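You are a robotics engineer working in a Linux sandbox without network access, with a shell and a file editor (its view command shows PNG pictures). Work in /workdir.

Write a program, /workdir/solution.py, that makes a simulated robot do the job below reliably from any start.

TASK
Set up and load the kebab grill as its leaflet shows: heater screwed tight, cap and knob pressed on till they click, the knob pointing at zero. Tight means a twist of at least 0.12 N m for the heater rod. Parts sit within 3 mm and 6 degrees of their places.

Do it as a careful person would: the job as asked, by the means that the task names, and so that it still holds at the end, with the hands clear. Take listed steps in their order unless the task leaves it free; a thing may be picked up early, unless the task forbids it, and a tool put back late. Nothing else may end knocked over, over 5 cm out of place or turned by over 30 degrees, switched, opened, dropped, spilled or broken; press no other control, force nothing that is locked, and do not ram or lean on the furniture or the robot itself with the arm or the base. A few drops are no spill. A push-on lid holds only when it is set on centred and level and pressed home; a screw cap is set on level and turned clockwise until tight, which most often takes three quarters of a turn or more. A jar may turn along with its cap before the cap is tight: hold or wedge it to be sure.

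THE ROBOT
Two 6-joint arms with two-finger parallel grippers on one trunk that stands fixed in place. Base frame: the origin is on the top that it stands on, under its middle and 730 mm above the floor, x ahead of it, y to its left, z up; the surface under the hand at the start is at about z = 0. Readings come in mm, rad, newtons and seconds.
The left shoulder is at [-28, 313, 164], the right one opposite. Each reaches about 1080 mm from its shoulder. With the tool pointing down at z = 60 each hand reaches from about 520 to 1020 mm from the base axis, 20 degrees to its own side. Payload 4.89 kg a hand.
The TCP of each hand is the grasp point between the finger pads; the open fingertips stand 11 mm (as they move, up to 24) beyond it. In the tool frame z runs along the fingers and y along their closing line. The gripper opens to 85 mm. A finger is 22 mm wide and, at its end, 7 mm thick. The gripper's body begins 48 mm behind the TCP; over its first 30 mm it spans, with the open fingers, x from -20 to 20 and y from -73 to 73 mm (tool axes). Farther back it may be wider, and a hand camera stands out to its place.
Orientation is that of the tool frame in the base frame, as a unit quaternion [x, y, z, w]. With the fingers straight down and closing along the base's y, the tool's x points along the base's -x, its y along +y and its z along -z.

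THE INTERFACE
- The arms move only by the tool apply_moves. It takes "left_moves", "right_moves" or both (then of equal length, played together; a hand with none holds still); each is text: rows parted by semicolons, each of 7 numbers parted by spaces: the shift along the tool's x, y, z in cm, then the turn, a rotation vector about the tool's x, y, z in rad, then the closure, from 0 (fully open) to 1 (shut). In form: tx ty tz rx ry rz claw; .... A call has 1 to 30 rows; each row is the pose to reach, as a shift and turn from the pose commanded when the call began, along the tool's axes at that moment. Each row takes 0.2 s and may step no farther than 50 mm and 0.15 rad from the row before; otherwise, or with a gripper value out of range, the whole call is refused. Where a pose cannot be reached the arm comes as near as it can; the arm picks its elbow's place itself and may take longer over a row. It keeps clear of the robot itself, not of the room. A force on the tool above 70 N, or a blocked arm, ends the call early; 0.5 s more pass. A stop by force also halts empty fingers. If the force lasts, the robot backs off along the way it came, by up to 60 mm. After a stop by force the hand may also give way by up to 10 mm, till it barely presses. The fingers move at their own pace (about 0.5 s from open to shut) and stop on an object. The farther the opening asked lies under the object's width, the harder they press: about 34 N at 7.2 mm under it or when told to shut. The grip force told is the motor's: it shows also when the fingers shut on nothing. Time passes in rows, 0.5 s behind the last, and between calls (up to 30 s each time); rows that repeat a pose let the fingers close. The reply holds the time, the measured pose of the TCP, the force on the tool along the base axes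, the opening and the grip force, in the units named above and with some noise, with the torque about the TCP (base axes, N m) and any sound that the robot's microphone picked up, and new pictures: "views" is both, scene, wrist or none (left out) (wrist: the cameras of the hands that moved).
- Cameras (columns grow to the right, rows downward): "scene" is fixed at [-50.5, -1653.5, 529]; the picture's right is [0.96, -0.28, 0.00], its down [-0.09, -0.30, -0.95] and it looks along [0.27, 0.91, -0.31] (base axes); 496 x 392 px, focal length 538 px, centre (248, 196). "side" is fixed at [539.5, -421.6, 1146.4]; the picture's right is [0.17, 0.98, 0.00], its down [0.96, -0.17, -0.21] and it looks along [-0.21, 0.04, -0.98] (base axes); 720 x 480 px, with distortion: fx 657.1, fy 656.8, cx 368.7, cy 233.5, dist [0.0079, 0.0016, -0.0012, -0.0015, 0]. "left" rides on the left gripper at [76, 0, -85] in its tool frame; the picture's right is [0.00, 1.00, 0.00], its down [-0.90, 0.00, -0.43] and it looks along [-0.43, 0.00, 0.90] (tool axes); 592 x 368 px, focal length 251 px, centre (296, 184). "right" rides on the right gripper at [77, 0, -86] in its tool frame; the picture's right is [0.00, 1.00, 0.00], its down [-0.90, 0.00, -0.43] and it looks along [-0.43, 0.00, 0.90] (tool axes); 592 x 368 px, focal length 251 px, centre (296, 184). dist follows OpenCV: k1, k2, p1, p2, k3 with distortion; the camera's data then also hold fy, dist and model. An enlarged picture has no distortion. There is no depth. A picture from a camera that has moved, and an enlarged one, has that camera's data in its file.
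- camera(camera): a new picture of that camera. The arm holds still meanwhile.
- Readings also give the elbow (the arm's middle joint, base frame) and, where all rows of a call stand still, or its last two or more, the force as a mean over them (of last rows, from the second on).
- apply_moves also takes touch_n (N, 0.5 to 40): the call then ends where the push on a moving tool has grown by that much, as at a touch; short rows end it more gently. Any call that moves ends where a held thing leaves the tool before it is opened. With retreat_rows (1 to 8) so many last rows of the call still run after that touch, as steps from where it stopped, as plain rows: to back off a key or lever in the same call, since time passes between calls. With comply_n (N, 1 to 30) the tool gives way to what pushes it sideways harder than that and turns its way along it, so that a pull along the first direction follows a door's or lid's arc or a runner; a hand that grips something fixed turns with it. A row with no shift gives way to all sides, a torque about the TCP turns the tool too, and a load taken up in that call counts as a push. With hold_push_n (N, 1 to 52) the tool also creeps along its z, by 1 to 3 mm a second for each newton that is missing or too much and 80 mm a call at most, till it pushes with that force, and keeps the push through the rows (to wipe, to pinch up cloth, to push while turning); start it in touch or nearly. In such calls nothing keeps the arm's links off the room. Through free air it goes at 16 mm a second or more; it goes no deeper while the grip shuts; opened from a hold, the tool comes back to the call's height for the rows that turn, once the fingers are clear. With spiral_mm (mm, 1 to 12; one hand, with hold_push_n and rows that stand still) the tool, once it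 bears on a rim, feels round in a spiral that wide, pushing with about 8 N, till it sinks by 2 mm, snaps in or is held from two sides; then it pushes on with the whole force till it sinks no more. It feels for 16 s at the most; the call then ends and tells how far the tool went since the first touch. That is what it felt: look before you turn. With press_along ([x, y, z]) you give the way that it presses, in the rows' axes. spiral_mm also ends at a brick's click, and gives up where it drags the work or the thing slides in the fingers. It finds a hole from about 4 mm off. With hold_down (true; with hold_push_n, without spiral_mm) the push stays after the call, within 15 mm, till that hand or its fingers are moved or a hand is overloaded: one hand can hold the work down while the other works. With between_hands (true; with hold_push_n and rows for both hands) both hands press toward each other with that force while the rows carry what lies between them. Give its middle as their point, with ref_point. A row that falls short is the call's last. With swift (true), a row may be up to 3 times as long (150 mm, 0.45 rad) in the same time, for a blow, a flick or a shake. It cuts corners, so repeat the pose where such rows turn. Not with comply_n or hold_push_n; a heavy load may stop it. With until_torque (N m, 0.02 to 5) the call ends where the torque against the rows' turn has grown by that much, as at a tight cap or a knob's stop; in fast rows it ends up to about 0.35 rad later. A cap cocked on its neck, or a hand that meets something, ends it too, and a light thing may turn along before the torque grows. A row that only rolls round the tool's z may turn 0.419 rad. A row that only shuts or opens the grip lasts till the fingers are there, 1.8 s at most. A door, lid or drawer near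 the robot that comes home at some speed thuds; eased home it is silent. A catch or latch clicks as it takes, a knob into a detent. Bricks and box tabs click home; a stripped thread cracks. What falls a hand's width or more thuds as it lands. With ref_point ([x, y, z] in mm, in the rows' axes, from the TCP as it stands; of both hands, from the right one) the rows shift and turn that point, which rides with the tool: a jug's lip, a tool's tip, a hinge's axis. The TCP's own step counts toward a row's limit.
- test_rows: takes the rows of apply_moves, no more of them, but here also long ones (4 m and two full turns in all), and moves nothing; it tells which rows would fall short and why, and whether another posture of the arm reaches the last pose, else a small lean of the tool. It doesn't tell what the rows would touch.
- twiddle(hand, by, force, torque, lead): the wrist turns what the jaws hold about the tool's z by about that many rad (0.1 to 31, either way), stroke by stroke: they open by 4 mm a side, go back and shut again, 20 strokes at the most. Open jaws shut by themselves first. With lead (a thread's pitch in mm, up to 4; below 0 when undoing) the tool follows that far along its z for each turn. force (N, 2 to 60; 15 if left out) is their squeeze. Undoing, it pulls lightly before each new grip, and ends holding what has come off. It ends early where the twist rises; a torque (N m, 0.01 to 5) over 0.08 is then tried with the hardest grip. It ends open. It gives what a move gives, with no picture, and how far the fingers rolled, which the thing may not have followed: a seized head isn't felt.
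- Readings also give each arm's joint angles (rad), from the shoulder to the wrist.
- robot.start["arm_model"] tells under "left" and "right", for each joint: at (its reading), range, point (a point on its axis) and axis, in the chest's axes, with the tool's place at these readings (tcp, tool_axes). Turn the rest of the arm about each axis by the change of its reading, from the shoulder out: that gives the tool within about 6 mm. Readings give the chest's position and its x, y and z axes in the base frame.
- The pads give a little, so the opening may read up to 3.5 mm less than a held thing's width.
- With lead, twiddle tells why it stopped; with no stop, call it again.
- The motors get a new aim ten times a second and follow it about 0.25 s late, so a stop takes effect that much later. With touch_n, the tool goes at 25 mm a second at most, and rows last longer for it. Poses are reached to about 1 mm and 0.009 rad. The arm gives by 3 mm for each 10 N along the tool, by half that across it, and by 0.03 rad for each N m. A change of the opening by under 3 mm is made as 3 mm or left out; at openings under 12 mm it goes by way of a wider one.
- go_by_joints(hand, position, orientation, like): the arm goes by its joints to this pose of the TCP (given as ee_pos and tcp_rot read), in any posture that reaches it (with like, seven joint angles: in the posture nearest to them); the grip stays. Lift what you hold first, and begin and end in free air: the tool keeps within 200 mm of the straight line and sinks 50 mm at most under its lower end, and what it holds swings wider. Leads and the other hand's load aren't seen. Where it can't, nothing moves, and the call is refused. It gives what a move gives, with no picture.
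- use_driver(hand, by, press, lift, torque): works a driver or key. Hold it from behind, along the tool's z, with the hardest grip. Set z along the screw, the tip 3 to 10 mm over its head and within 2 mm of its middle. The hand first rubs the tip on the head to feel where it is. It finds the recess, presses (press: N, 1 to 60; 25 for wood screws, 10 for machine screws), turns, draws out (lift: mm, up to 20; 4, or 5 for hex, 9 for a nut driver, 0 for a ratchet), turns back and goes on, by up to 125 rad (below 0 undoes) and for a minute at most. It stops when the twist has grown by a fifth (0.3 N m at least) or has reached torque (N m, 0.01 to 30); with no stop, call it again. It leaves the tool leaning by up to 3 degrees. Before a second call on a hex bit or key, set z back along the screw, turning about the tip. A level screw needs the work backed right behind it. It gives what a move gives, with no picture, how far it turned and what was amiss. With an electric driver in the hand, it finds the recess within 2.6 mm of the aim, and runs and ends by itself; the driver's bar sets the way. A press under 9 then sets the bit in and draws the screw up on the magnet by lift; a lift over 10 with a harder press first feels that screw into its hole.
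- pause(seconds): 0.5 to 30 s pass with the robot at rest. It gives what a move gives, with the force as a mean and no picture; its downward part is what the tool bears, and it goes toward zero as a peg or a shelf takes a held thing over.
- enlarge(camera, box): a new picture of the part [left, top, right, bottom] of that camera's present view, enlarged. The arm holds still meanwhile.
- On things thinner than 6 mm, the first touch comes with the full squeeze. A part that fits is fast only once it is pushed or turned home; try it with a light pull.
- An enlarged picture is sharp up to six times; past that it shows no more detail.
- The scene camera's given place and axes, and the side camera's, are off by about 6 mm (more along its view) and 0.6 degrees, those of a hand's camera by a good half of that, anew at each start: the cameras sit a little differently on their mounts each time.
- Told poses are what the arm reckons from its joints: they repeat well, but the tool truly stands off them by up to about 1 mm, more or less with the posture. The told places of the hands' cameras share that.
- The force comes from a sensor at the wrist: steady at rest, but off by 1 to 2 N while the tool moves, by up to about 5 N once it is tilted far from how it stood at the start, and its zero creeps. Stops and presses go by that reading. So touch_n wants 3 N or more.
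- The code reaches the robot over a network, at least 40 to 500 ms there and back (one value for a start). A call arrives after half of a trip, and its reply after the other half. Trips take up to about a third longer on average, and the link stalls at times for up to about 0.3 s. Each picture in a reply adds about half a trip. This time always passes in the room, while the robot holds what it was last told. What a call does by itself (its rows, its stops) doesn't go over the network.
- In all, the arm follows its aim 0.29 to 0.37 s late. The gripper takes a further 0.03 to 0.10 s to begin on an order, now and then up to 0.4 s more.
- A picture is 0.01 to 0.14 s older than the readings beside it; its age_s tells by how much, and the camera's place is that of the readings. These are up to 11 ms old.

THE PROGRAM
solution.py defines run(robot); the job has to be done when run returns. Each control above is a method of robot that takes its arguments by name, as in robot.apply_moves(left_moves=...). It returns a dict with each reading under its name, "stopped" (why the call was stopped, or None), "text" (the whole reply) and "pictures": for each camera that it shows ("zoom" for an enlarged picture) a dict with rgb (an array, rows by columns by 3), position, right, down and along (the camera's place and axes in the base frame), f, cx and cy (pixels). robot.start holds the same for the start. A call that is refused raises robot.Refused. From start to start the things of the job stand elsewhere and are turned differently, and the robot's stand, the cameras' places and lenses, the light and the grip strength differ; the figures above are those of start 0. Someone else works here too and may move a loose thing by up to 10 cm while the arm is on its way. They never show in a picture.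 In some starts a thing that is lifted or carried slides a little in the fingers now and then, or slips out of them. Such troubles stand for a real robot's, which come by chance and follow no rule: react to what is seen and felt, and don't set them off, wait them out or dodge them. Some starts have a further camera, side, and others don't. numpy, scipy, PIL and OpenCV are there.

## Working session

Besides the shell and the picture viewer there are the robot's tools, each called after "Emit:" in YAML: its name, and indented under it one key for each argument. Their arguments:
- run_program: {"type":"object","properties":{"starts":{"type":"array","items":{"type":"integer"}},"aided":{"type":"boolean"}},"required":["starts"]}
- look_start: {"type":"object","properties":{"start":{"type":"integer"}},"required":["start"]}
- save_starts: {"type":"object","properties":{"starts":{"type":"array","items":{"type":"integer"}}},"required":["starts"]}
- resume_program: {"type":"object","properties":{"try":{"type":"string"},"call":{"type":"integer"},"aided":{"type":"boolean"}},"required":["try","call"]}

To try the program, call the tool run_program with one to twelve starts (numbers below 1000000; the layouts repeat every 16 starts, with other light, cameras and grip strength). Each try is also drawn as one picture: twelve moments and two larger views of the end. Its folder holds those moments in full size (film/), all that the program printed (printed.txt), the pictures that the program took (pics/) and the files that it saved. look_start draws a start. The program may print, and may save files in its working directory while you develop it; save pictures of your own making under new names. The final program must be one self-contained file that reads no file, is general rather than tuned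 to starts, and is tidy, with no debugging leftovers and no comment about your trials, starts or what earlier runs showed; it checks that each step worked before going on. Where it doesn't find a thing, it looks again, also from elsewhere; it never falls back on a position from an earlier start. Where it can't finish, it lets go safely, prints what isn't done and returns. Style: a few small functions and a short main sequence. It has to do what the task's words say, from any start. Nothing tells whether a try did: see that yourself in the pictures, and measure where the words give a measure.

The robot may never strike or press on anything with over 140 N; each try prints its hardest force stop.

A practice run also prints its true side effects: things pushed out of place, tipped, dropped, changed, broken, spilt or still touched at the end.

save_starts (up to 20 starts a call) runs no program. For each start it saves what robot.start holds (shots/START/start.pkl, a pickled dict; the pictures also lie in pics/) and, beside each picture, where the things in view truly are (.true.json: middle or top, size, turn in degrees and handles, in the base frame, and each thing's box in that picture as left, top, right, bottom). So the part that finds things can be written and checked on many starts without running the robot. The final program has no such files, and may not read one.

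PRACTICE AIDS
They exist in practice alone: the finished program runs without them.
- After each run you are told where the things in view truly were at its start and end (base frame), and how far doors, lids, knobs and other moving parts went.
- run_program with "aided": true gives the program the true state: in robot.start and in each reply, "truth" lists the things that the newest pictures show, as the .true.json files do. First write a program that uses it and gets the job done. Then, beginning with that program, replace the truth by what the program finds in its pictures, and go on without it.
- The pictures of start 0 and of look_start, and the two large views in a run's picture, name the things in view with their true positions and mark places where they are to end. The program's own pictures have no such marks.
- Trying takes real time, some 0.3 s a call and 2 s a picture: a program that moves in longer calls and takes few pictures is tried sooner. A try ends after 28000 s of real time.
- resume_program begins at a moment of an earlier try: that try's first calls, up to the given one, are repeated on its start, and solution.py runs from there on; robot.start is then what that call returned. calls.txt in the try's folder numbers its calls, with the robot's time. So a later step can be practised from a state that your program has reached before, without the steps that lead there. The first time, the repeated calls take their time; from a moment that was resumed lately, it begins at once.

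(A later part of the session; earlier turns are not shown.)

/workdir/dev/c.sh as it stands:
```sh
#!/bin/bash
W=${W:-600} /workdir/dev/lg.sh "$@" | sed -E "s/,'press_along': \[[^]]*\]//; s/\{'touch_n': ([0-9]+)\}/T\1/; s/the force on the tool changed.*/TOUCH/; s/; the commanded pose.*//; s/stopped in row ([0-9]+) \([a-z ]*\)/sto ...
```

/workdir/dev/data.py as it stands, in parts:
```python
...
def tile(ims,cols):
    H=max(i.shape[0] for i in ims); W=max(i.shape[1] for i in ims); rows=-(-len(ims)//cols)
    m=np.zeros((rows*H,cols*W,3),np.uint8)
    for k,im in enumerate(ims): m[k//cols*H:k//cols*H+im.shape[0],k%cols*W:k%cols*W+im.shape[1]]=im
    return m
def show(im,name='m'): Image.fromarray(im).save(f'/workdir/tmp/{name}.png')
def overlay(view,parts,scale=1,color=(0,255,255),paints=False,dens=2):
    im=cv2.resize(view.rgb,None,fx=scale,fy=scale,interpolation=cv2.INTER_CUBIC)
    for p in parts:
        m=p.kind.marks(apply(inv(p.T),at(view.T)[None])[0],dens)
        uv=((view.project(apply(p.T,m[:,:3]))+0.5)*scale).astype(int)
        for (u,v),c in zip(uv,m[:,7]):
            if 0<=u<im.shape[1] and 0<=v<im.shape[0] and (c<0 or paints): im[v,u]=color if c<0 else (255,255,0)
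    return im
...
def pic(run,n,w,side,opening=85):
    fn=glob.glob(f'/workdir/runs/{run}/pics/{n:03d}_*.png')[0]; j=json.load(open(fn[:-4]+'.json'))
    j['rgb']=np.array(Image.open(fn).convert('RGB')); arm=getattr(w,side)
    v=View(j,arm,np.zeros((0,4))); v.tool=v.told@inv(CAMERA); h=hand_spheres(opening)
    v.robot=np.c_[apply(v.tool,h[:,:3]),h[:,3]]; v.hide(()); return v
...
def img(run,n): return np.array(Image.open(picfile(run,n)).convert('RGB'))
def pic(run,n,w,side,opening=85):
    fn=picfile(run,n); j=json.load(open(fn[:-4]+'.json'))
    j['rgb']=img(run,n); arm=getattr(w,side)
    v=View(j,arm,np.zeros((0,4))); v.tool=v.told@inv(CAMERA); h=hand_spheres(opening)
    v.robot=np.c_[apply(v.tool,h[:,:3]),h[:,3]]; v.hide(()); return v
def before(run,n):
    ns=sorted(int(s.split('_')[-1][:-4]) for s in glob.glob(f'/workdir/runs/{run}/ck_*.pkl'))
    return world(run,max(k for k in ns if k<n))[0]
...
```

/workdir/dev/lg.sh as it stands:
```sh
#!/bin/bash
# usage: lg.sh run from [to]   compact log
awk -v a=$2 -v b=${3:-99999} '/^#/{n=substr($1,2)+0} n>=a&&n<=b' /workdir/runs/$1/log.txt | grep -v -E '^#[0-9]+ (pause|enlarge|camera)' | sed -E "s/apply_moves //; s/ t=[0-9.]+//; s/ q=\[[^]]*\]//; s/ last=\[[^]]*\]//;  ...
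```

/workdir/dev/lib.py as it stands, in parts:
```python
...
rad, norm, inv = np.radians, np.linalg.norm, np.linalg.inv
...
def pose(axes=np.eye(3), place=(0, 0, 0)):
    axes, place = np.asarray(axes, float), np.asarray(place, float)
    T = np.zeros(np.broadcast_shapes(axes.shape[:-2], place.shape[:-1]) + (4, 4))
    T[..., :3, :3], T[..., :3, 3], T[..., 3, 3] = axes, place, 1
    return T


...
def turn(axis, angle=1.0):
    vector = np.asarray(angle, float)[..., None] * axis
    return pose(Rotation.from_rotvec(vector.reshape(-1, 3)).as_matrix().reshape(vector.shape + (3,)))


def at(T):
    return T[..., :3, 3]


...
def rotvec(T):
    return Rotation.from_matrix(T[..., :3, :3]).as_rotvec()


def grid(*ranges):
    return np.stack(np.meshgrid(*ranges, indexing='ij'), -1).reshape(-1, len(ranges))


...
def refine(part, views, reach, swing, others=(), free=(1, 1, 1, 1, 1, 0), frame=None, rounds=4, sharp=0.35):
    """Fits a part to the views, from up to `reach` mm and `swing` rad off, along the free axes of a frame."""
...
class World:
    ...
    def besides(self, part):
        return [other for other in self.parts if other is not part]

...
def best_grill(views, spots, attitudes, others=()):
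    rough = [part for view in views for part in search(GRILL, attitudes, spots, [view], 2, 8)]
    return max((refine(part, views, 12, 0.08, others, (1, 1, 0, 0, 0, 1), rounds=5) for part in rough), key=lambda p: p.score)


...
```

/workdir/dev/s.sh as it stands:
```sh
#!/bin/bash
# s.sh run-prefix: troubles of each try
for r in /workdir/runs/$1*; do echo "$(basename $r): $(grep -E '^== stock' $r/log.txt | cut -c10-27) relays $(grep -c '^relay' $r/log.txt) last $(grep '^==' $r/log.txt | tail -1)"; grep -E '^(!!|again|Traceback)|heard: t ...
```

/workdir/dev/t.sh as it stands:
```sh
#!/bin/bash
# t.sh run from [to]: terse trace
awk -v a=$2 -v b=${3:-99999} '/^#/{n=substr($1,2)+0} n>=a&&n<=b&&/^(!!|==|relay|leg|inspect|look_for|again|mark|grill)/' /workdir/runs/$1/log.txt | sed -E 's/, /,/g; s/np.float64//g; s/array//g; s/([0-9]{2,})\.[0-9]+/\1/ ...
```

Emit:
run_program:
  starts: [39,40,44,47,32,37]

```text
start 39: the program ran to its end; ended at 2597 s after 1089 calls; force stops 0; side effects: none; picture: runs/044_start39/film.png
truly, at the start (base frame, mm): grill base middle [349.0, -499.0, 38.0], turned -89.0 degrees; drip cup middle [237.0, -325.0, 19.0], turned 90.0 degrees; lamb skewer middle [162.0, -908.0, 15.0], turned -98.0 degrees; drip cup middle [332.0, -340.0, 19.0], turned 94.0 degrees; lamb skewer middle [225.0, -781.0, 29.0], turned 142.0 degrees; drip cup middle [333.0, -22.0, 9.0], turned 110.0 degrees; lamb skewer middle [365.0, -830.0, 15.0], turned 173.0 degrees; drip cup middle [317.0, -198.0, 19.0], turned -27.0 degrees; lamb skewer middle [176.0, -754.0, 32.0], turned 120.0 degrees; drip cup middle [528.0, -137.0, 9.0], turned -79.0 degrees; lamb skewer middle [361.0, -726.0, 21.0], turned -45.0 degrees; drip cup middle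 [460.0, -43.0, 9.0], turned -16.0 degrees; lamb skewer middle [118.0, -707.0, 15.0], turned 20.0 degrees; drip cup middle [211.0, -140.0, 19.0], turned 148.0 degrees; lamb skewer middle [430.0, -726.0, 15.0], turned -23.0 degrees; drip cup middle [333.0, -100.0, 19.0], turned -3.0 degrees
truly, at the end (base frame, mm): grill base middle [348.0, -489.0, 38.0], turned -110.0 degrees; drip cup middle [452.0, -498.0, 59.0], turned 54.0 degrees; lamb skewer middle [331.0, -557.0, 139.0], turned -5.0 degrees; drip cup middle [432.0, -551.0, 59.0], turned -76.0 degrees; lamb skewer middle [435.0, -551.0, 139.0], turned -180.0 degrees; drip cup middle [325.0, -450.0, 59.0], turned 34.0 degrees; lamb skewer middle [383.0, -578.0, 139.0], turned 129.0 degrees; drip cup middle [381.0, -575.0, 59.0], turned 91.0 degrees; lamb skewer middle [378.0, -427.0, 139.0], turned 30.0 degrees; drip cup middle [429.0, -447.0, 59.0], turned -156.0 degrees; lamb skewer middle [431.0, -450.0, 139.0], turned -171.0 degrees; drip cup middle [305.0, -503.0, 59.0], turned 56.0 degrees; lamb skewer middle [325.0, -454.0, 139.0], turned 25.0 degrees; drip cup middle [328.0, -554.0, 59.0], turned -141.0 degrees; lamb skewer middle [307.0, -502.0, 139.0], turned -66.0 degrees; drip cup middle [377.0, -427.0, 59.0], turned -143.0 degrees
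The grill is set up and loaded.
1089 2

start 40: the program ran to its end; ended at 2595 s after 1181 calls; force stops 0; side effects: none; picture: runs/044_start40/film.png
truly, at the start (base frame, mm): grill base middle [292.0, -445.0, 38.0], turned -90.0 degrees; drip cup middle [103.0, -239.0, 9.0], turned 168.0 degrees; lamb skewer middle [389.0, -619.0, 15.0], turned 105.0 degrees; drip cup middle [277.0, -281.0, 19.0], turned 131.0 degrees; lamb skewer middle [322.0, -673.0, 21.0], turned 94.0 degrees; drip cup middle [180.0, -184.0, 19.0], turned 87.0 degrees; lamb skewer middle [122.0, -681.0, 15.0], turned 160.0 degrees; drip cup middle [263.0, -204.0, 19.0], turned 90.0 degrees; lamb skewer middle [318.0, -609.0, 21.0], turned -90.0 degrees; drip cup middle [47.0, -129.0, 9.0], turned -80.0 degrees; lamb skewer middle [351.0, -770.0, 15.0], turned -10.0 degrees; drip cup middle [262.0, -78.0, 19.0], turned 152.0 degrees; lamb skewer middle [228.0, -773.0, 42.0], turned 145.0 degrees; drip cup middle [187.0, -61.0, 19.0], turned 90.0 degrees; lamb skewer middle [104.0, -539.0, 15.0], turned 81.0 degrees; drip cup middle [367.0, 36.0, 9.0], turned -140.0 degrees
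truly, at the end (base frame, mm): grill base middle [311.0, -422.0, 38.0], turned -111.0 degrees; drip cup middle [344.0, -508.0, 59.0], turned 62.0 degrees; lamb skewer middle [395.0, -485.0, 139.0], turned 159.0 degrees; drip cup middle [416.0, -431.0, 59.0], turned 84.0 degrees; lamb skewer middle [391.0, -381.0, 139.0], turned 8.0 degrees; drip cup middle [392.0, -380.0, 59.0], turned 98.0 degrees; lamb skewer middle [415.0, -435.0, 139.0], turned 8.0 degrees; drip cup middle [396.0, -485.0, 59.0], turned -108.0 degrees; lamb skewer middle [294.0, -483.0, 139.0], turned -115.0 degrees; drip cup middle [288.0, -383.0, 59.0], turned 6.0 degrees; lamb skewer middle [343.0, -512.0, 139.0], turned 144.0 degrees; drip cup middle [340.0, -359.0, 59.0], turned 47.0 degrees; lamb skewer middle [291.0, -385.0, 139.0], turned -9.0 degrees; drip cup middle [291.0, -488.0, 59.0], turned 38.0 degrees; lamb skewer middle [336.0, -356.0, 139.0], turned 9.0 degrees; drip cup middle [267.0, -436.0, 59.0], turned 50.0 degrees
Stopped: no way to move the skewer.
Not in place: 1 x skewer, 1 x knob.
1181 12

start 44: the program ran to its end; ended at 2985 s after 1308 calls; force stops 0; side effects: none; picture: runs/044_start44/film.png
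truly, at the start (base frame, mm): grill base middle [342.0, 5.0, 38.0], turned -90.0 degrees; drip cup middle [268.0, 370.0, 19.0], turned -60.0 degrees; lamb skewer middle [100.0, -240.0, 15.0], turned 115.0 degrees; drip cup middle [313.0, 175.0, 19.0], turned 90.0 degrees; lamb skewer middle [382.0, -269.0, 15.0], turned 20.0 degrees; drip cup middle [237.0, 246.0, 19.0], turned 90.0 degrees; lamb skewer middle [352.0, -434.0, 15.0], turned -80.0 degrees; drip cup middle [74.0, 103.0, 9.0], turned -130.0 degrees; lamb skewer middle [162.0, -260.0, 15.0], turned 141.0 degrees; drip cup middle [156.0, 281.0, 9.0], turned 143.0 degrees; lamb skewer middle [392.0, -205.0, 15.0], turned -161.0 degrees; drip cup middle [620.0, 307.0, 9.0], turned -179.0 degrees; lamb skewer middle [171.0, -181.0, 20.0], turned -68.0 degrees; drip cup middle [47.0, 257.0, 9.0], turned -154.0 degrees; lamb skewer middle [467.0, -83.0, 15.0], turned -28.0 degrees; drip cup middle [471.0, 472.0, 9.0], turned -10.0 degrees
truly, at the end (base frame, mm): grill base middle [329.0, -21.0, 38.0], turned -68.0 degrees; drip cup middle [285.0, -8.0, 59.0], turned -140.0 degrees; lamb skewer middle [284.0, -13.0, 139.0], turned -5.0 degrees; drip cup middle [432.0, -11.0, 59.0], turned -96.0 degrees; lamb skewer middle [360.0, 69.0, 139.0], turned 40.0 degrees; drip cup middle [410.0, -62.0, 59.0], turned 161.0 degrees; lamb skewer middle [309.0, 47.0, 139.0], turned 66.0 degrees; drip cup middle [412.0, 42.0, 59.0], turned -78.0 degrees; lamb skewer middle [361.0, -81.0, 139.0], turned 173.0 degrees; drip cup middle [357.0, -84.0, 59.0], turned 46.0 degrees; lamb skewer middle [413.0, 46.0, 139.0], turned 97.0 degrees; drip cup middle [360.0, 65.0, 59.0], turned 81.0 degrees; lamb skewer middle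 [410.0, -59.0, 139.0], turned 82.0 degrees; drip cup middle [306.0, -61.0, 59.0], turned 95.0 degrees; lamb skewer middle [433.0, -6.0, 139.0], turned 115.0 degrees; drip cup middle [307.0, 44.0, 59.0], turned -90.0 degrees
The grill is set up and loaded.
1308 5

start 47: the program ran to its end; ended at 2229 s after 1022 calls; force stops 0; side effects: none; picture: runs/044_start47/film.png
truly, at the start (base frame, mm): grill base middle [303.0, -296.0, 38.0], turned -89.0 degrees; drip cup middle [83.0, -185.0, 9.0], turned -78.0 degrees; lamb skewer middle [407.0, -591.0, 15.0], turned 81.0 degrees; drip cup middle [269.0, -109.0, 19.0], turned 171.0 degrees; lamb skewer middle [344.0, -522.0, 32.0], turned -2.0 degrees; drip cup middle [131.0, 15.0, 9.0], turned -151.0 degrees; lamb skewer middle [405.0, -639.0, 15.0], turned 61.0 degrees; drip cup middle [515.0, -24.0, 9.0], turned 2.0 degrees; lamb skewer middle [164.0, -661.0, 15.0], turned -50.0 degrees; drip cup middle [87.0, 126.0, 9.0], turned 44.0 degrees; lamb skewer middle [431.0, -557.0, 15.0], turned 84.0 degrees; drip cup middle [252.0, 22.0, 19.0], turned -2.0 degrees; lamb skewer middle [315.0, -735.0, 21.0], turned -148.0 degrees; drip cup middle [237.0, 89.0, 19.0], turned 90.0 degrees; lamb skewer middle [375.0, -743.0, 15.0], turned -3.0 degrees; drip cup middle [421.0, 179.0, 9.0], turned 161.0 degrees
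truly, at the end (base frame, mm): grill base middle [302.0, -296.0, 38.0], turned -89.0 degrees; drip cup middle [404.0, -322.0, 59.0], turned -88.0 degrees; lamb skewer middle [367.0, -360.0, 139.0], turned -179.0 degrees; drip cup middle [402.0, -266.0, 59.0], turned 162.0 degrees; lamb skewer middle [270.0, -327.0, 139.0], turned -105.0 degrees; drip cup middle [305.0, -228.0, 59.0], turned -28.0 degrees; lamb skewer middle [308.0, -231.0, 139.0], turned 31.0 degrees; drip cup middle [362.0, -226.0, 59.0], turned -98.0 degrees; lamb skewer middle [403.0, -263.0, 139.0], turned 31.0 degrees; drip cup middle [267.0, -325.0, 59.0], turned -148.0 degrees; lamb skewer middle [309.0, -368.0, 139.0], turned 88.0 degrees; drip cup middle [364.0, -363.0, 59.0], turned -29.0 degrees; lamb skewer middle [360.0, -229.0, 139.0], turned 10.0 degrees; drip cup middle [308.0, -364.0, 59.0], turned 62.0 degrees; lamb skewer middle [407.0, -320.0, 139.0], turned -86.0 degrees; drip cup middle [266.0, -268.0, 59.0], turned 101.0 degrees
The grill is set up and loaded.
1022 3

start 32: the program ran to its end; ended at 2488 s after 1147 calls; force stops 0; side effects: none; picture: runs/044_start32/film.png
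truly, at the start (base frame, mm): grill base middle [333.0, -430.0, 38.0], turned -92.0 degrees; drip cup middle [240.0, -243.0, 19.0], turned 90.0 degrees; lamb skewer middle [145.0, -753.0, 17.0], turned 135.0 degrees; drip cup middle [481.0, 47.0, 9.0], turned 11.0 degrees; lamb skewer middle [357.0, -692.0, 16.0], turned -149.0 degrees; drip cup middle [41.0, -205.0, 9.0], turned 142.0 degrees; lamb skewer middle [225.0, -494.0, 35.0], turned -116.0 degrees; drip cup middle [320.0, -188.0, 19.0], turned -97.0 degrees; lamb skewer middle [254.0, -531.0, 40.0], turned 6.0 degrees; drip cup middle [240.0, -100.0, 19.0], turned 90.0 degrees; lamb skewer middle [168.0, -674.0, 22.0], turned 126.0 degrees; drip cup middle [316.0, -101.0, 19.0], turned 90.0 degrees; lamb skewer middle [473.0, -596.0, 15.0], turned -34.0 degrees; drip cup middle [155.0, -206.0, 9.0], turned 5.0 degrees; lamb skewer middle [143.0, -564.0, 15.0], turned 25.0 degrees; drip cup middle [218.0, -24.0, 19.0], turned -119.0 degrees
truly, at the end (base frame, mm): grill base middle [334.0, -429.0, 38.0], turned -92.0 degrees; drip cup middle [434.0, -460.0, 59.0], turned 41.0 degrees; lamb skewer middle [342.0, -365.0, 139.0], turned -23.0 degrees; drip cup middle [297.0, -456.0, 59.0], turned 43.0 degrees; lamb skewer middle [391.0, -503.0, 139.0], turned 148.0 degrees; drip cup middle [341.0, -361.0, 59.0], turned -99.0 degrees; lamb skewer middle [400.0, -366.0, 139.0], turned 49.0 degrees; drip cup middle [435.0, -404.0, 59.0], turned -175.0 degrees; lamb skewer middle [302.0, -403.0, 139.0], turned -81.0 degrees; drip cup middle [337.0, -498.0, 59.0], turned 162.0 degrees; lamb skewer middle [339.0, -494.0, 139.0], turned -24.0 degrees; drip cup middle [396.0, -363.0, 59.0], turned -16.0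 degrees; lamb skewer middle [439.0, -461.0, 139.0], turned -68.0 degrees; drip cup middle [392.0, -499.0, 59.0], turned -98.0 degrees; lamb skewer middle [300.0, -460.0, 139.0], turned -38.0 degrees; drip cup middle [299.0, -401.0, 59.0], turned 145.0 degrees
The grill is set up and loaded.
1147 3

start 37: the program ran to its end; ended at 2624 s after 1243 calls; force stops 0; side effects: none; picture: runs/044_start37/film.png
truly, at the start (base frame, mm): grill base middle [336.0, -399.0, 38.0], turned -89.0 degrees; drip cup middle [237.0, -225.0, 19.0], turned 90.0 degrees; lamb skewer middle [401.0, -579.0, 15.0], turned 82.0 degrees; drip cup middle [528.0, -88.0, 9.0], turned 102.0 degrees; lamb skewer middle [308.0, -605.0, 31.0], turned -107.0 degrees; drip cup middle [237.0, -154.0, 19.0], turned 90.0 degrees; lamb skewer middle [389.0, -650.0, 16.0], turned -55.0 degrees; drip cup middle [109.0, -307.0, 9.0], turned -160.0 degrees; lamb skewer middle [207.0, -717.0, 25.0], turned -179.0 degrees; drip cup middle [306.0, -27.0, 19.0], turned 41.0 degrees; lamb skewer middle [165.0, -542.0, 15.0], turned -22.0 degrees; drip cup middle [138.0, -210.0, 9.0], turned 97.0 degrees; lamb skewer middle [276.0, -724.0, 51.0], turned 138.0 degrees; drip cup middle [15.0, -115.0, 9.0], turned 107.0 degrees; lamb skewer middle [223.0, -529.0, 23.0], turned -35.0 degrees; drip cup middle [420.0, 70.0, 9.0], turned -75.0 degrees
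truly, at the end (base frame, mm): grill base middle [336.0, -401.0, 38.0], turned -88.0 degrees; drip cup middle [438.0, -426.0, 59.0], turned 111.0 degrees; lamb skewer middle [438.0, -430.0, 139.0], turned 151.0 degrees; drip cup middle [395.0, -331.0, 59.0], turned 16.0 degrees; lamb skewer middle [394.0, -334.0, 139.0], turned 112.0 degrees; drip cup middle [436.0, -370.0, 59.0], turned 68.0 degrees; lamb skewer middle [337.0, -337.0, 139.0], turned 15.0 degrees; drip cup middle [299.0, -374.0, 59.0], turned -105.0 degrees; lamb skewer middle [299.0, -369.0, 139.0], turned 32.0 degrees; drip cup middle [342.0, -469.0, 59.0], turned 107.0 degrees; lamb skewer middle [398.0, -472.0, 139.0], turned 153.0 degrees; drip cup middle [399.0, -467.0, 59.0], turned 44.0 degrees; lamb skewer middle [341.0, -465.0, 139.0], turned 0.0 degrees; drip cup middle [338.0, -332.0, 59.0], turned -116.0 degrees; lamb skewer middle [440.0, -369.0, 139.0], turned 124.0 degrees; drip cup middle [301.0, -430.0, 59.0], turned -69.0 degrees
Stopped: the knob is caught.
Not in place: 1 x knob.
1243 10
```

```bash
cd /workdir; W=900 dev/s.sh 044
```

```text
044_start32: [1, 1, 1, 8, 1, 8] relays 10 last == knob 0 1144 2542
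2x again: cup does not go down;507 cup does not sit right;again: cup does not go down;649 a skewer is not where it was seen;756 fingers met something beside skewer;

044_start37: [1, 1, 1, 8, 1, 8] relays 9 last == knob 1 1239 2713
243 no way to move cup;295 cup is not in hand;1023 knob does not sit right;1048 knob is caught;1080 knob is caught;1112 knob is caught;1143 knob is caught;1176 knob is caught;1207 knob is caught;1239 knob is caught;

044_start39: [1, 1, 1, 8, 1, 8] relays 6 last == knob 0 1086 2441
377 cup is not in hand;754 fingers met something beside skewer;

044_start40: [1, 1, 1, 8, 1, 8] relays 11 last == skewer 1 1178 2487
294 cup is not in hand;864 skewer is not in hand;996 no way to move skewer;1006 no way to move skewer;1061 no way to move skewer;1077 no way to move skewer;1093 no way to move skewer;1109 no way to move skewer;1126 no way to move skewer;1142 no way to move skewer;1162 no way to move skewer;1178 no way to move skewer;

044_start44: [1, 1, 1, 8, 1, 8] relays 13 last == knob 0 1305 2918
231 a tube is not where it was seen;340 cap is not in hand;1155 knob's mark does not show;1165 knob's mark does not show;1218 knob's mark does not show;

044_start47: [1, 1, 1, 8, 1, 8] relays 11 last == knob 0 1019 2232
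221 cup is not in hand;541 no free place for skewer;#802 THUD;902 a skewer is not where it was seen;
```

View /workdir/runs/044_start37/film.png

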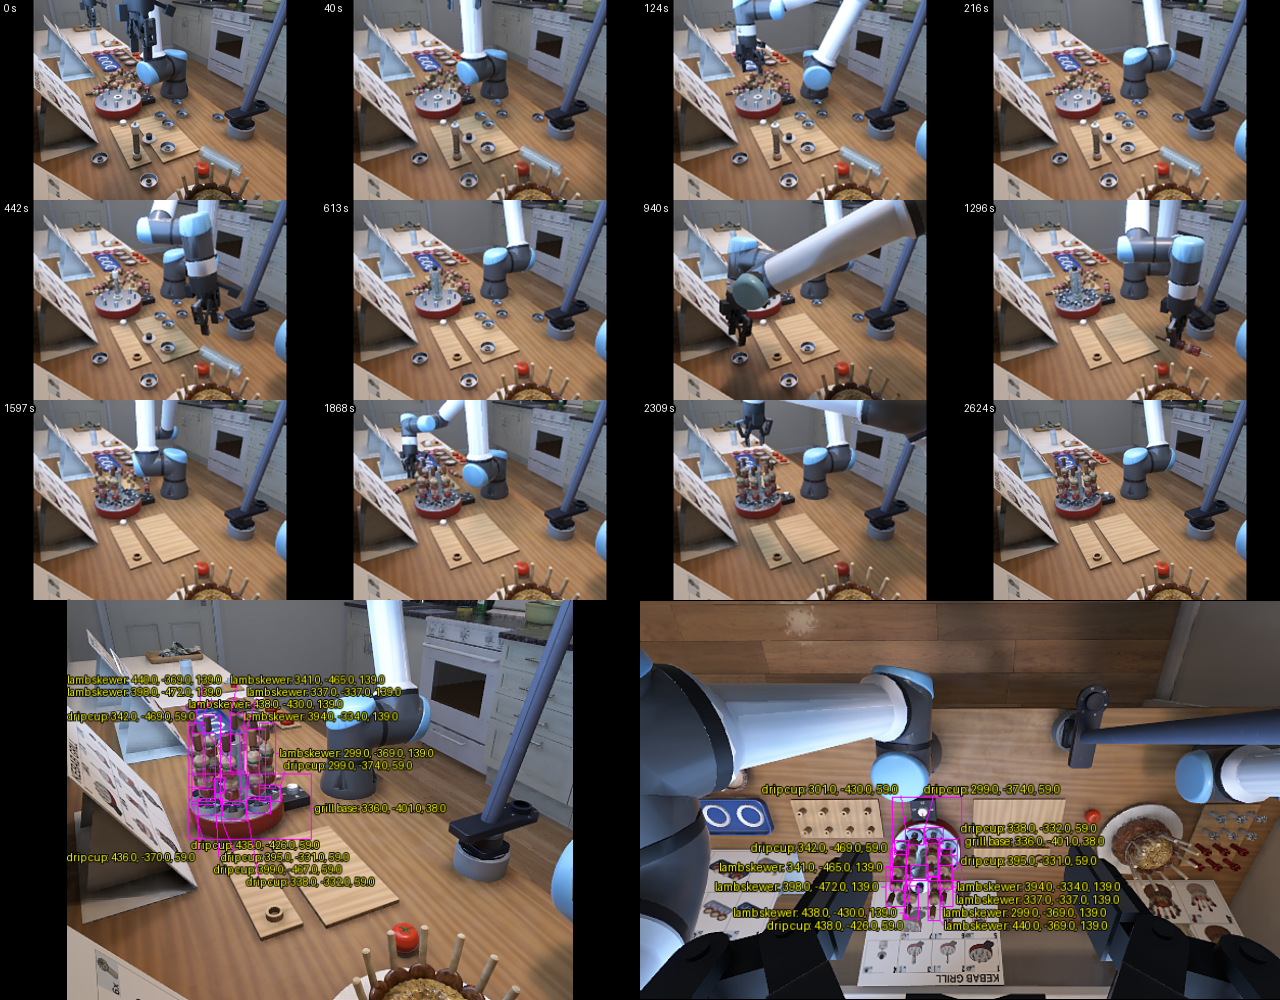

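```bash
cd /workdir; C=200 dev/c.sh 044_start37 985 1050 | grep -v -E '^ *(hand|  rest)' | cut -c1-170
```

```text
#985 left T5 rows=11 p=[234.0,-401.0,75.1] F=[-0.9,1.3,1.4] M=[-0.15,-0.1,-0.04] o=0.0 g=17.1 | stop11: TOUCH
gap -6.13
#986 left {'hold_push_n': 15} rows=8 p=[233.7,-401.0,74.3] F=[-1.7,4.9,15.1] M=[-0.01,-0.04,-0.06] o=0.0 g=16.6
#987 left {'hold_push_n': 25} rows=8 p=[232.4,-400.9,71.5] F=[-5.2,6.4,23.7] M=[0.05,0.09,-0.13] o=0.0 g=17.1 | heard: snap
#988 left  rows=6 p=[233.3,-400.5,118.1] F=[-0.8,1.3,0.1] M=[-0.16,-0.1,-0.07] o=0.0 g=21.8
#989 left  rows=1 p=[233.3,-400.5,117.9] F=[-0.9,1.0,0.2] M=[-0.12,-0.12,-0.05] o=44.0 g=0.1
#990 left  rows=4 p=[232.8,-401.4,168.3] F=[-0.7,1.3,-0.3] M=[-0.16,-0.1,-0.05] o=44.0 g=0.1
#991 left  rows=22 p=[202.5,-344.8,242.3] F=[-0.8,1.4,0.0] M=[-0.15,-0.12,-0.07] o=44.0 g=0.0
#992 left  rows=6 p=[200.8,-345.1,133.1] F=[-1.0,1.1,0.6] M=[-0.1,-0.11,-0.05] o=44.0 g=0.0
#993 left  rows=1 p=[200.8,-345.1,133.1] F=[-0.8,1.1,0.4] M=[-0.12,-0.09,-0.06] o=84.8 g=0.0
mark -4.65
#996 left  rows=1 p=[200.7,-345.1,133.1] F=[-0.9,1.3,0.5] M=[-0.14,-0.1,-0.06] o=44.4 g=0.1
#997 left  rows=4 p=[200.9,-345.0,182.3] F=[-1.2,1.0,-0.3] M=[-0.12,-0.18,-0.06] o=44.4 g=0.0
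#998 left  rows=22 p=[227.6,-393.9,185.8] F=[-1.0,1.5,-0.1] M=[-0.18,-0.15,-0.06] o=44.4 g=0.0
#999 left  rows=4 p=[227.7,-394.1,136.0] F=[-1.1,1.0,0.0] M=[-0.13,-0.15,-0.04] o=44.4 g=0.1
check knob 0.52 [-2.97,-3.03,0.0]
#1002 left T6 rows=12 p=[225.2,-396.3,80.7] F=[-0.9,1.2,0.2] M=[-0.13,-0.14,-0.03] o=44.4 g=0.1
#1003 left T4 rows=10 p=[224.4,-396.5,60.3] F=[-1.0,1.1,0.2] M=[-0.12,-0.14,-0.03] o=44.4 g=0.1
#1004 left  rows=1 p=[224.4,-396.5,60.3] F=[-1.0,1.4,-0.1] M=[-0.18,-0.14,-0.03] o=33.2 g=0.1
#1005 left  rows=1 p=[224.4,-396.5,60.3] F=[-0.9,1.3,0.3] M=[-0.16,-0.13,-0.04] o=29.2 g=0.0
#1006 left  rows=1 p=[224.3,-396.5,60.4] F=[-1.3,1.6,0.3] M=[-0.21,-0.18,-0.05] o=27.6 g=22.5
#1007 left {'until_torque': 0.4} rows=8 p=[224.0,-396.8,60.3] F=[-1.2,1.3,0.3] M=[-0.16,-0.13,-0.07] o=27.6 g=23.0
#1008 left  rows=1 p=[224.0,-396.8,60.3] F=[-1.1,1.5,0.1] M=[-0.19,-0.15,-0.05] o=43.6 g=0.0
#1009 left  rows=7 p=[223.8,-396.8,135.5] F=[-0.8,0.9,0.0] M=[-0.11,-0.11,-0.06] o=43.6 g=0.2
#1010 left  rows=4 p=[224.4,-396.6,186.8] F=[-1.2,1.1,-0.3] M=[-0.14,-0.17,-0.05] o=43.6 g=0.2
#1011 left  rows=22 p=[208.6,-329.3,171.0] F=[-1.1,1.9,-0.4] M=[-0.26,-0.17,-0.04] o=43.6 g=0.0
#1012 left  rows=4 p=[208.5,-328.3,121.7] F=[-1.1,2.7,-0.1] M=[-0.31,-0.15,-0.05] o=43.6 g=0.2
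#1013 left  rows=1 p=[208.4,-328.3,121.0] F=[-1.2,2.4,0.0] M=[-0.27,-0.16,-0.05] o=85.2 g=0.0
mark -0.02
#1016 left  rows=4 p=[208.2,-328.2,170.2] F=[-1.8,2.2,-0.6] M=[-0.29,-0.26,-0.01] o=85.2 g=0.0
#1017 left  rows=8 p=[235.8,-367.9,247.1] F=[-0.8,1.5,-0.2] M=[-0.19,-0.12,-0.08] o=85.2 g=0.1
#1018 left  rows=4 p=[236.1,-367.7,197.0] F=[-1.0,1.3,0.4] M=[-0.15,-0.14,-0.03] o=85.2 g=0.0
#1021 left  rows=4 p=[186.3,-337.0,181.2] F=[-0.8,1.3,0.3] M=[-0.14,-0.12,-0.06] o=85.2 g=0.2
confirm knob 0.73 [-0.76,-1.38,-3.53] [5.91,-4.64,-0.0]
!! 1023 the knob does not sit right
== knob 1 1023 2298
#1024 left  rows=7 p=[186.4,-337.3,256.3] F=[-1.2,1.3,-0.3] M=[-0.17,-0.17,-0.04] o=85.2 g=0.0
#1025 left  rows=9 p=[374.0,-344.1,327.6] F=[-1.3,1.7,-0.8] M=[-0.25,-0.2,0.01] o=85.2 g=0.1
grill 0.27 [-2.59,-2.25,0.0] -6.08
#1028 left  rows=16 p=[250.8,-394.8,250.6] F=[-0.8,1.3,-0.5] M=[-0.2,-0.12,0.0] o=85.2 g=0.0
#1029 left  rows=4 p=[250.2,-394.1,201.3] F=[-1.0,1.8,-0.3] M=[-0.27,-0.15,0.01] o=85.2 g=0.0
#1032 left  rows=5 p=[252.3,-335.5,188.5] F=[-0.9,1.4,-0.4] M=[-0.21,-0.14,-0.01] o=85.2 g=0.0
inspect knob [228.71,-401.73,29.75] [0.04,-0.0,1.0] 0.76 moved 4.5
leg 7.94 left [0.13,-0.22,-0.97] 44.0
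#1035 left  rows=1 p=[252.3,-335.6,188.3] F=[-0.9,1.6,-0.4] M=[-0.23,-0.15,0.0] o=44.4 g=0.1
#1036 left  rows=7 p=[165.5,-404.5,259.9] F=[-1.1,2.6,-1.5] M=[-0.41,-0.15,0.06] o=44.8 g=0.1
#1037 left  rows=9 p=[226.5,-396.4,133.4] F=[-1.0,1.0,-0.4] M=[-0.15,-0.16,-0.01] o=44.8 g=0.1
check knob 0.57 [0.11,-0.52,0.0]
#1040 left T6 rows=11 p=[227.5,-396.9,79.5] F=[-1.0,1.0,0.1] M=[-0.12,-0.15,0.0] o=44.4 g=0.0
#1041 left T4 rows=11 p=[226.7,-396.8,59.1] F=[-0.8,1.5,0.2] M=[-0.18,-0.12,-0.03] o=44.4 g=0.0
#1042 left  rows=1 p=[226.7,-396.8,59.1] F=[-0.6,1.2,0.2] M=[-0.14,-0.1,-0.03] o=32.4 g=0.1
#1043 left  rows=1 p=[226.7,-396.8,59.1] F=[-1.0,1.1,0.2] M=[-0.12,-0.15,-0.02] o=29.6 g=0.0
#1044 left  rows=1 p=[226.9,-396.7,59.2] F=[0.3,2.3,0.3] M=[-0.2,-0.11,0.0] o=27.6 g=26.4
#1045 left T10 rows=3 p=[226.4,-398.7,59.0] F=[-0.7,3.7,0.2] M=[-0.02,-0.06,-0.01] o=27.6 g=27.0 | stop3: TOUCH
#1046 left  rows=1 p=[226.4,-398.4,58.9] F=[-3.4,0.0,-2.5] M=[-0.04,-0.16,0.0] o=27.6 g=26.8
#1047 left  rows=1 p=[227.2,-398.7,60.1] F=[-0.9,1.6,-0.3] M=[-0.23,-0.11,-0.03] o=44.4 g=0.1
#1048 left  rows=7 p=[227.2,-397.9,135.1] F=[-1.1,1.5,-0.4] M=[-0.2,-0.17,-0.04] o=44.4 g=0.1
!! 1048 the knob is caught
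== knob 1 1048 2342
#1049 left  rows=7 p=[227.5,-398.1,209.6] F=[-1.0,1.2,-0.5] M=[-0.19,-0.16,-0.04] o=44.4 g=0.1
#1050 left  rows=4 p=[227.1,-397.8,259.8] F=[-1.0,1.3,0.1] M=[-0.18,-0.15,-0.05] o=44.4 g=0.1
```

```bash
cd /workdir; W=3000 dev/t.sh 044_start40 500 1080; echo; C=200 dev/c.sh 044_start47 793 812 | cut -c1-200
```

```text
== cup 1 510 1199;i cup [367,36,0] [0,0,1] 0.8;leg 6.8 left [0.3,0.3,-0.8] 66;== cup 0 540 1278;i sk [92,-765,14] [0.3,0.9,0] 0.4;INF;relay 11 right [-0.9,-0.2,0] [447,90,14] [-0.8,-0.5,0];i sk [446,92,14] [-0.8,-0.4,0] 0.4;leg 7.4 left [-0.6,0,-0.7] 23;== sk 7 603 1418;i sk [256,-672,32] [0.7,0.7,-0.1] 0.4;INF;relay 9.3 right [-1,0,0] [460,75,14] [0,-1,0];i sk [457,74,14] [0,-1,0] 0.4;INF;relay 5 right [-1,0,0] [609,-193,14] [-1,0,0];relay 5.5 right [-1,0,0] [477,91,14] [-0.8,-0.5,0];i sk [477,89,14] [-0.8,-0.5,0] 0.4;INF;relay 5.1 right [-0.9,-0.2,0] [85,153,14] [0.5,-0.8,0];relay 4.9 right [-0.9,-0.2,0] [115,123,14] [0.5,-0.8,0];== sk 7 690 1605;i sk [304,-645,14] [0.9,0.3,0] 0.4;INF;relay 4.6 right [-1,0,0] [370,-282,24] [0,1,0];i sk [369,-283,24] [0,1,0] 0.4;leg 3 right [-0.6,0,-0.7] 30;== sk 6 753 1723;i sk [235,-681,34] [0.9,0,-0.1] 0.4;INF;relay 4.8 right [-1,0,0] [460,74,14] [0,-1,0];i sk [463,75,14] [0,-1,0] 0.4;leg 1.6 left [-0.6,0,-0.7] 30;== sk 5 812 1848;i sk [16,-525,14] [0.9,-0.1,0] 0.4;leg 4.6 right [-0.6,0,-0.7] 30;== sk 4 845 1918;i sk [369,-683,14] [-0.1,-0.9,0] 0.4;INF;relay 8.9 right [-1,0,0] [609,-193,14] [-1,0,0];!! 864 the sk is not in the hand;== sk 4 864 1957;grill 0.4 [-0.1,-1,0] -0.4;look_for sk [353,-770,0] [(([ 371.,-687.,  21.]),([-0.1,-0.9,0]),(0.3))];i sk [371,-687,14] [-0.1,-0.9,0] 0.4;INF;relay 6.4 right [-1,0,0] [564,-241,14] [-0.5,0.8,0];i sk [565,-243,14] [-0.4,0.8,0] 0.3;leg 6.7 right [-0.6,-0.1,-0.7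] 30;== sk 3 932 2101;i sk [178,-847,36] [0.5,0.8,0] 0.4;INF;relay 6.3 right [-0.8,-0.5,0] [444,-627,14] [-0.5,-0.8,0];i sk [445,-626,14] [-0.5,-0.8,0] 0.4;leg 3.3 right [-0.6,0,-0.7] 30;== sk 2 988 2201;i sk [24,-785,14] [1,0,0] 0.4;INF;!! 996 no way to move the sk;== sk 2 996 2214;grill 0.4 [0.1,-0.9,0] -0.3;i sk [25,-785,14] [1,0,0] 0.4;INF;!! 1006 no way to move the sk;== sk 2 1006 2230;grill 0.4 [0,-1.1,0] -0.2;i sk [121,122,14] [0.4,-0.8,0] 0.4;leg 1.8 left [-0.6,0,-0.7] 30;== sk 1 1045 2306;i sk [25,-785,14] [1,0,0] 0.4;INF;!! 1061 no way to move the sk;== sk 1 1061 2332;grill 0.4 [0.8,-0.5,0] 0.1;i sk [24,-785,14] [0.9,-0.1,0] 0.4;INF;!! 1077 no way to move the sk;== sk 1 1077 2351;


check skewer 0.28 [0.83,-1.22,0.0]
#795 right T6 rows=11 p=[404.1,-506.4,52.8] F=[0.4,0.6,-3.7] M=[-0.13,0.26,0.07] o=40.5 g=0.0
#796 right T4 rows=11 p=[404.2,-506.5,32.1] F=[0.2,0.5,-3.5] M=[-0.14,0.23,0.06] o=40.5 g=0.1
#797 right  rows=1 p=[404.2,-506.5,32.1] F=[0.1,0.3,-3.4] M=[-0.1,0.21,0.04] o=33.5 g=0.1
#798 right  rows=1 p=[404.1,-506.7,33.1] F=[0.2,0.7,-3.7] M=[-0.14,0.23,0.05] o=30.8 g=0.0
#799 right  rows=1 p=[404.2,-506.7,33.2] F=[0.2,0.9,-3.3] M=[-0.17,0.23,0.07] o=28.0 g=21.8
#800 right T10 rows=3 p=[403.8,-506.3,44.9] F=[0.1,0.6,-5.5] M=[-0.14,0.24,0.06] o=28.0 g=22.3
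#801 right  rows=5 p=[404.9,-506.5,108.4] F=[-0.1,0.1,-5.1] M=[-0.12,0.26,0.05] o=28.0 g=21.6
#802 right  rows=9 p=[405.0,-506.5,287.8] F=[0.2,0.1,-4.7] M=[-0.06,0.29,0.01] o=28.0 g=21.9 | heard: thud
#803 right  rows=21 p=[273.7,-33.3,297.3] F=[0.1,-0.9,-4.5] M=[-0.08,0.13,-0.01] o=28.0 g=22.2
#804 right  rows=8 p=[275.0,-33.2,118.0] F=[0.4,-1.1,-3.9] M=[-0.04,0.15,-0.04] o=28.0 g=22.0
#805 right T5 rows=12 p=[275.4,-34.1,61.4] F=[0.3,-1.0,-4.1] M=[-0.07,0.15,-0.02] o=28.0 g=21.7
#806 right T3 rows=13 p=[275.5,-33.1,44.8] F=[0.1,-0.4,-2.7] M=[-0.16,0.13,0.01] o=28.0 g=21.9 | stop13: TOUCH
#807 right  rows=1 p=[275.5,-33.1,44.7] F=[-0.1,-0.9,-2.7] M=[-0.05,0.08,0.01] o=41.2 g=0.0
#808 right  rows=7 p=[275.1,-33.3,120.3] F=[0.4,-1.1,-3.9] M=[-0.09,0.17,-0.05] o=41.2 g=0.1
#809 right  rows=6 p=[346.9,29.4,171.6] F=[-0.5,-0.1,-2.7] M=[-0.09,-0.03,0.03] o=41.2 g=0.1
#810 right  rows=1 p=[346.8,29.4,171.5] F=[-0.7,-0.1,-2.9] M=[-0.1,-0.04,0.04] o=85.2 g=0.0
```

```bash
cd /workdir; for a in "044_start37 288 296" "044_start39 370 378" "044_start40 287 295" "044_start47 214 222" "044_start44 333 341" "044_start40 857 865"; do echo "== $a"; C=200 dev/c.sh $a | grep -v -E '^ *(hand|  rest|==)' | sed -E 's/ M=\[[^]]*\]//' | cut -c1-130 | tail -7; done
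```

```text
== 044_start37 288 296
#291 left T6 rows=11 p=[237.4,-151.2,60.3] F=[0.0,1.2,0.0] o=66.4 g=0.0
#292 left T4 rows=11 p=[238.1,-150.8,40.0] F=[-0.2,0.8,0.1] o=66.4 g=0.1
#293 left  rows=1 p=[238.1,-150.8,39.9] F=[-0.1,1.0,0.2] o=57.6 g=0.1
#294 left  rows=1 p=[238.1,-150.7,39.9] F=[0.2,0.9,0.4] o=53.6 g=0.1
#295 left  rows=1 p=[238.1,-150.8,39.9] F=[-0.1,1.0,0.0] o=41.6 g=0.0
!! 295 the cup is not in the hand
#296 left  rows=1 p=[238.1,-150.7,39.9] F=[-0.1,0.9,-0.3] o=60.4 g=0.0
== 044_start39 370 378
#373 right T6 rows=11 p=[240.2,-321.4,60.5] F=[-0.8,-0.3,0.4] o=66.5 g=0.2
#374 right T4 rows=10 p=[239.2,-321.0,40.9] F=[-0.9,0.3,0.3] o=66.5 g=0.1
#375 right  rows=1 p=[239.2,-321.0,40.8] F=[-0.8,0.1,0.5] o=57.2 g=0.1
#376 right  rows=1 p=[239.2,-321.0,40.8] F=[-0.8,0.2,0.4] o=54.5 g=0.0
#377 right  rows=1 p=[239.2,-321.0,40.7] F=[-0.6,0.4,0.6] o=48.5 g=0.1
!! 377 the cup is not in the hand
#378 right  rows=1 p=[239.2,-321.0,40.8] F=[-0.8,0.4,0.4] o=60.5 g=0.0
== 044_start40 287 295
#290 right  rows=1 p=[264.3,-200.7,40.5] F=[-0.2,-0.3,0.0] o=56.9 g=0.0
#291 right  rows=1 p=[264.3,-200.7,40.5] F=[0.0,-0.3,0.0] o=54.0 g=0.0
#292 right  rows=1 p=[264.3,-200.7,40.5] F=[0.0,-0.2,-0.1] o=50.4 g=17.0
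#293 right T10 rows=3 p=[264.7,-200.8,52.6] F=[0.4,-0.3,-0.3] o=50.4 g=17.5
#294 right  rows=5 p=[264.4,-200.6,115.2] F=[-0.3,-0.7,0.0] o=46.1 g=0.0 | stop5: the held thing left the tool
!! 294 the cup is not in the hand
#295 right  rows=1 p=[264.3,-200.6,115.2] F=[-0.4,-0.3,0.0] o=60.0 g=0.1
== 044_start47 214 222
#217 left T6 rows=12 p=[269.1,-105.5,59.7] F=[0.3,-0.1,0.6] o=66.5 g=0.1
#218 left T4 rows=10 p=[269.7,-106.1,40.4] F=[0.2,0.4,0.6] o=66.5 g=0.1
#219 left  rows=1 p=[269.7,-106.0,40.4] F=[0.3,0.2,0.2] o=57.2 g=0.0
#220 left  rows=1 p=[269.7,-106.0,40.4] F=[0.3,-0.1,0.1] o=54.5 g=0.1
#221 left  rows=1 p=[269.7,-106.0,40.4] F=[0.3,-0.1,0.1] o=45.2 g=0.0
!! 221 the cup is not in the hand
#222 left  rows=1 p=[269.7,-106.0,40.4] F=[0.4,0.0,0.5] o=60.5 g=0.0
== 044_start44 333 341
#336 left T6 rows=12 p=[589.9,231.2,53.5] F=[0.6,0.6,0.2] o=37.8 g=0.0
#337 left T4 rows=10 p=[589.4,232.0,33.9] F=[0.4,0.6,0.1] o=37.8 g=0.0
#338 left  rows=1 p=[589.4,232.1,33.9] F=[0.3,0.9,0.1] o=26.9 g=0.0
#339 left  rows=1 p=[589.4,232.1,33.9] F=[0.4,0.9,0.0] o=24.2 g=0.0
#340 left  rows=1 p=[589.4,232.1,33.9] F=[0.6,0.8,0.2] o=12.1 g=0.0
!! 340 the cap is not in the hand
#341 left  rows=1 p=[589.4,232.1,33.9] F=[0.6,0.5,0.1] o=30.0 g=0.0
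== 044_start40 857 865
#860 right  rows=1 p=[339.3,-846.8,30.6] F=[-0.9,0.1,0.0] o=21.6 g=0.1
#861 right  rows=1 p=[339.3,-846.7,30.6] F=[-0.8,-0.1,0.1] o=17.5 g=0.1
#862 right  rows=1 p=[339.3,-846.7,30.7] F=[-1.1,0.2,0.2] o=16.1 g=16.7
#863 right T10 rows=3 p=[339.4,-846.5,42.6] F=[-0.7,-0.2,-1.6] o=16.1 g=16.5
#864 right  rows=5 p=[339.2,-846.2,89.0] F=[-0.6,0.2,-1.0] o=10.8 g=0.0 | stop4: the held thing left the tool
!! 864 the skewer is not in the hand
#865 right  rows=1 p=[339.3,-846.4,89.1] F=[-0.8,0.1,-0.7] o=24.0 g=0.2
```

```bash
cd /workdir; W=2500 dev/t.sh 044_start47 480 960; grep -h '^confirm' runs/044_*/log.txt runs/043_*/log.txt | python3 -c "
import sys,re,numpy as np,collections
d=collections.defaultdict(list)
for l in sys.stdin:
    k=l.split()[1]; v=[float(x) for x in re.findall(r'-?\d+\.?\d*(?:e-?\d+)?',l)]; d[k].append([v[0],np.hypot(v[1],v[2]),v[3],np.hypot(v[4],v[5])])
for k,v in d.items():
    v=np.array(v); print(k,len(v),'min',v.min(0).round(2),'p95',np.percentile(v,95,axis=0).round(2),'max',v.max(0).round(2))
"; C=200 dev/c.sh 044_start32 470 512 | grep -E '^(gap|depth|again|confirm|!!|line_up)' | cut -c1-100 | tr '\n' ';'
cat > dev/_a.py <<'E'
from why import *
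run='044_start47'
w=before(run,790)
a=img(run,793); b=img(run,785)
w2=before('044_start37',1024); v=pic('044_start37',1026,w2,'left')
o=w2.besides(w2.grill)
same=refine(w2.grill,[v],4,0.02,o,(1,1,0,0,0,1))
T=w2.grill.T
fit=best_grill([v],at(T)+grid(*[np.arange(-112,113,8)]*2,[0]),pose(T[:3,:3])@turn(Z,(0,)),o)
for x in (same,fit): print(x.score,at(x.T)-at(T),np.degrees(rotvec(inv(T)@x.T)))
show(tile([a,b,overlay(v,[same]),overlay(v,[fit])],2))
E
cd dev; python3 _a.py
```

```text
i sk [233,-602,14] [-0.7,-0.6,0] 0.3;leg 2.5 right [-0.6,0,-0.7] 30;== sk 7 513 1231;i sk [341,-611,31] [0,1,0] 0.3;INF;relay 6.9 right [-0.8,-0.5,0] [490,-264,14] [0,-1,0];relay 7.2 right [-0.8,-0.5,0] [249,-744,14] [-1,0,0];relay 6.4 right [-0.7,-0.4,-0.4] [85,-281,14] [0.5,0.8,0];!! 541 no free place for the sk;== sk 7 541 1300;grill 0.3 [-0.2,-0.4,0] -0.2;i sk [362,-809,10] [-0.5,0.8,0.1] 0.4;INF;relay 9.3 right [-0.9,0.2,0] [279,-744,14] [-1,0,0];relay 9.7 right [-1,0,0] [249,-744,14] [-1,0,0];i sk [250,-748,14] [-1,0,0] 0.4;leg 3.2 right [-0.6,0,-0.7] 30;== sk 6 608 1435;i sk [371,-831,14] [0,1,0] 0.4;INF;relay 10 right [-0.9,0,-0.4] [85,-221,14] [0.5,0.8,0];i sk [84,-222,14] [0.5,0.8,0] 0.4;leg 2.2 right [-0.6,0,-0.7] 30;== sk 5 671 1550;i sk [327,-593,14] [0.8,-0.4,0] 0.3;INF;relay 9.3 right [-1,0,0] [160,-144,14] [0,1,0];i sk [156,-144,14] [0,1,0] 0.4;leg 2 right [-0.6,0,-0.7] 30;== sk 4 726 1663;i sk [319,-571,14] [0.9,-0.1,0] 0.3;INF;relay 5.8 right [-0.9,-0.2,0] [85,-160,14] [0.5,0.8,0];i sk [89,-163,14] [0.5,0.8,0] 0.4;leg 2.4 right [-0.6,0,-0.7] 30;== sk 3 782 1766;i sk [326,-485,14] [0.9,-0.3,0] 0.3;INF;relay 8.3 right [-0.8,0.2,-0.4] [235,-102,24] [0.5,0.8,0];i sk [232,-101,24] [0.4,0.8,0] 0.4;leg 2.1 right [-0.6,0,-0.7] 30;== sk 2 839 1886;i sk [345,-566,14] [1,0.1,0] 0.4;INF;relay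 6.5 right [-1,0,0] [477,-669,14] [-0.8,-0.5,0];i sk [479,-669,14] [-0.8,-0.4,0] 0.4;leg 3.3 right [-0.6,0,-0.7] 30;== sk 1 894 1991;i sk [349,-618,14] [0,1,0] 0;!! 902 a sk is not where it was seen;== sk 1 902 2000;grill 0.3 [-0.8,0.3,0] 0.1;look_for sk [344,-522,0] [(([ 456.,-589.,  18.]),([ 0, 1.  ,0]),(0.2))];i sk [456,-588,14] [0.1,0.9,0] 0.4;INF;relay 10 right [-0.9,-0.2,0] [52,-249,14] [0.8,0.5,0];i sk [50,-247,14] [0.8,0.4,0] 0.3;leg 2.3 left [-0.6,0,-0.7] 30;

heater 9 min [ 0.29  0.16 -0.66  0.08] p95 [0.58 0.54 0.8  0.39] max [0.59 0.6  1.   0.44]
tube 9 min [ 0.35  0.08 -0.24  0.14] p95 [0.49 0.68 1.36 0.69] max [0.49 0.71 1.4  0.76]
cap 9 min [0.39 0.17 1.1  0.66] p95 [0.57 1.11 1.69 2.27] max [0.57 1.45 1.72 2.74]
cup 80 min [  0.14   0.1  -16.34   0.11] p95 [0.43 1.33 0.5  4.08] max [ 0.52  2.41 19.82 15.16]
skewer 70 min [ 0.21  0.05 -0.    0.18] p95 [0.33 0.62 0.   3.73] max [ 0.37  0.74 -0.    4.13]
knob 7 min [ 0.58  0.24 -4.26  0.75] p95 [ 0.73  3.06 -0.39  6.81] max [ 0.73  3.69 -0.1   7.51]
line_up cup grill 0.19 [1.01,-0.28,0.0];gap 26.73;depth [-0.76,-1.05,16.63];again: the cup does not go down;line_up cup grill 0.18 [0.05,-0.09,0.0];line_up cup grill 0.2 [-0.04,0.17,0.0];gap 25.76;depth [2.13,3.06,12.16];confirm cup 0.52 [0.1,0.05,19.82] [10.19,11.23,-0.0];confirm cup 0.45 [0.73,0.18,19.37] [6.29,12.37,-0.0];!! 507 the cup does not sit right;0.2539644080990834 [-3.17 -2.08  0.  ] [ 0.    0.   -2.23]
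0.28083806027033664 [-2.5  -2.35  0.  ] [ 0.    0.   -6.01]
```

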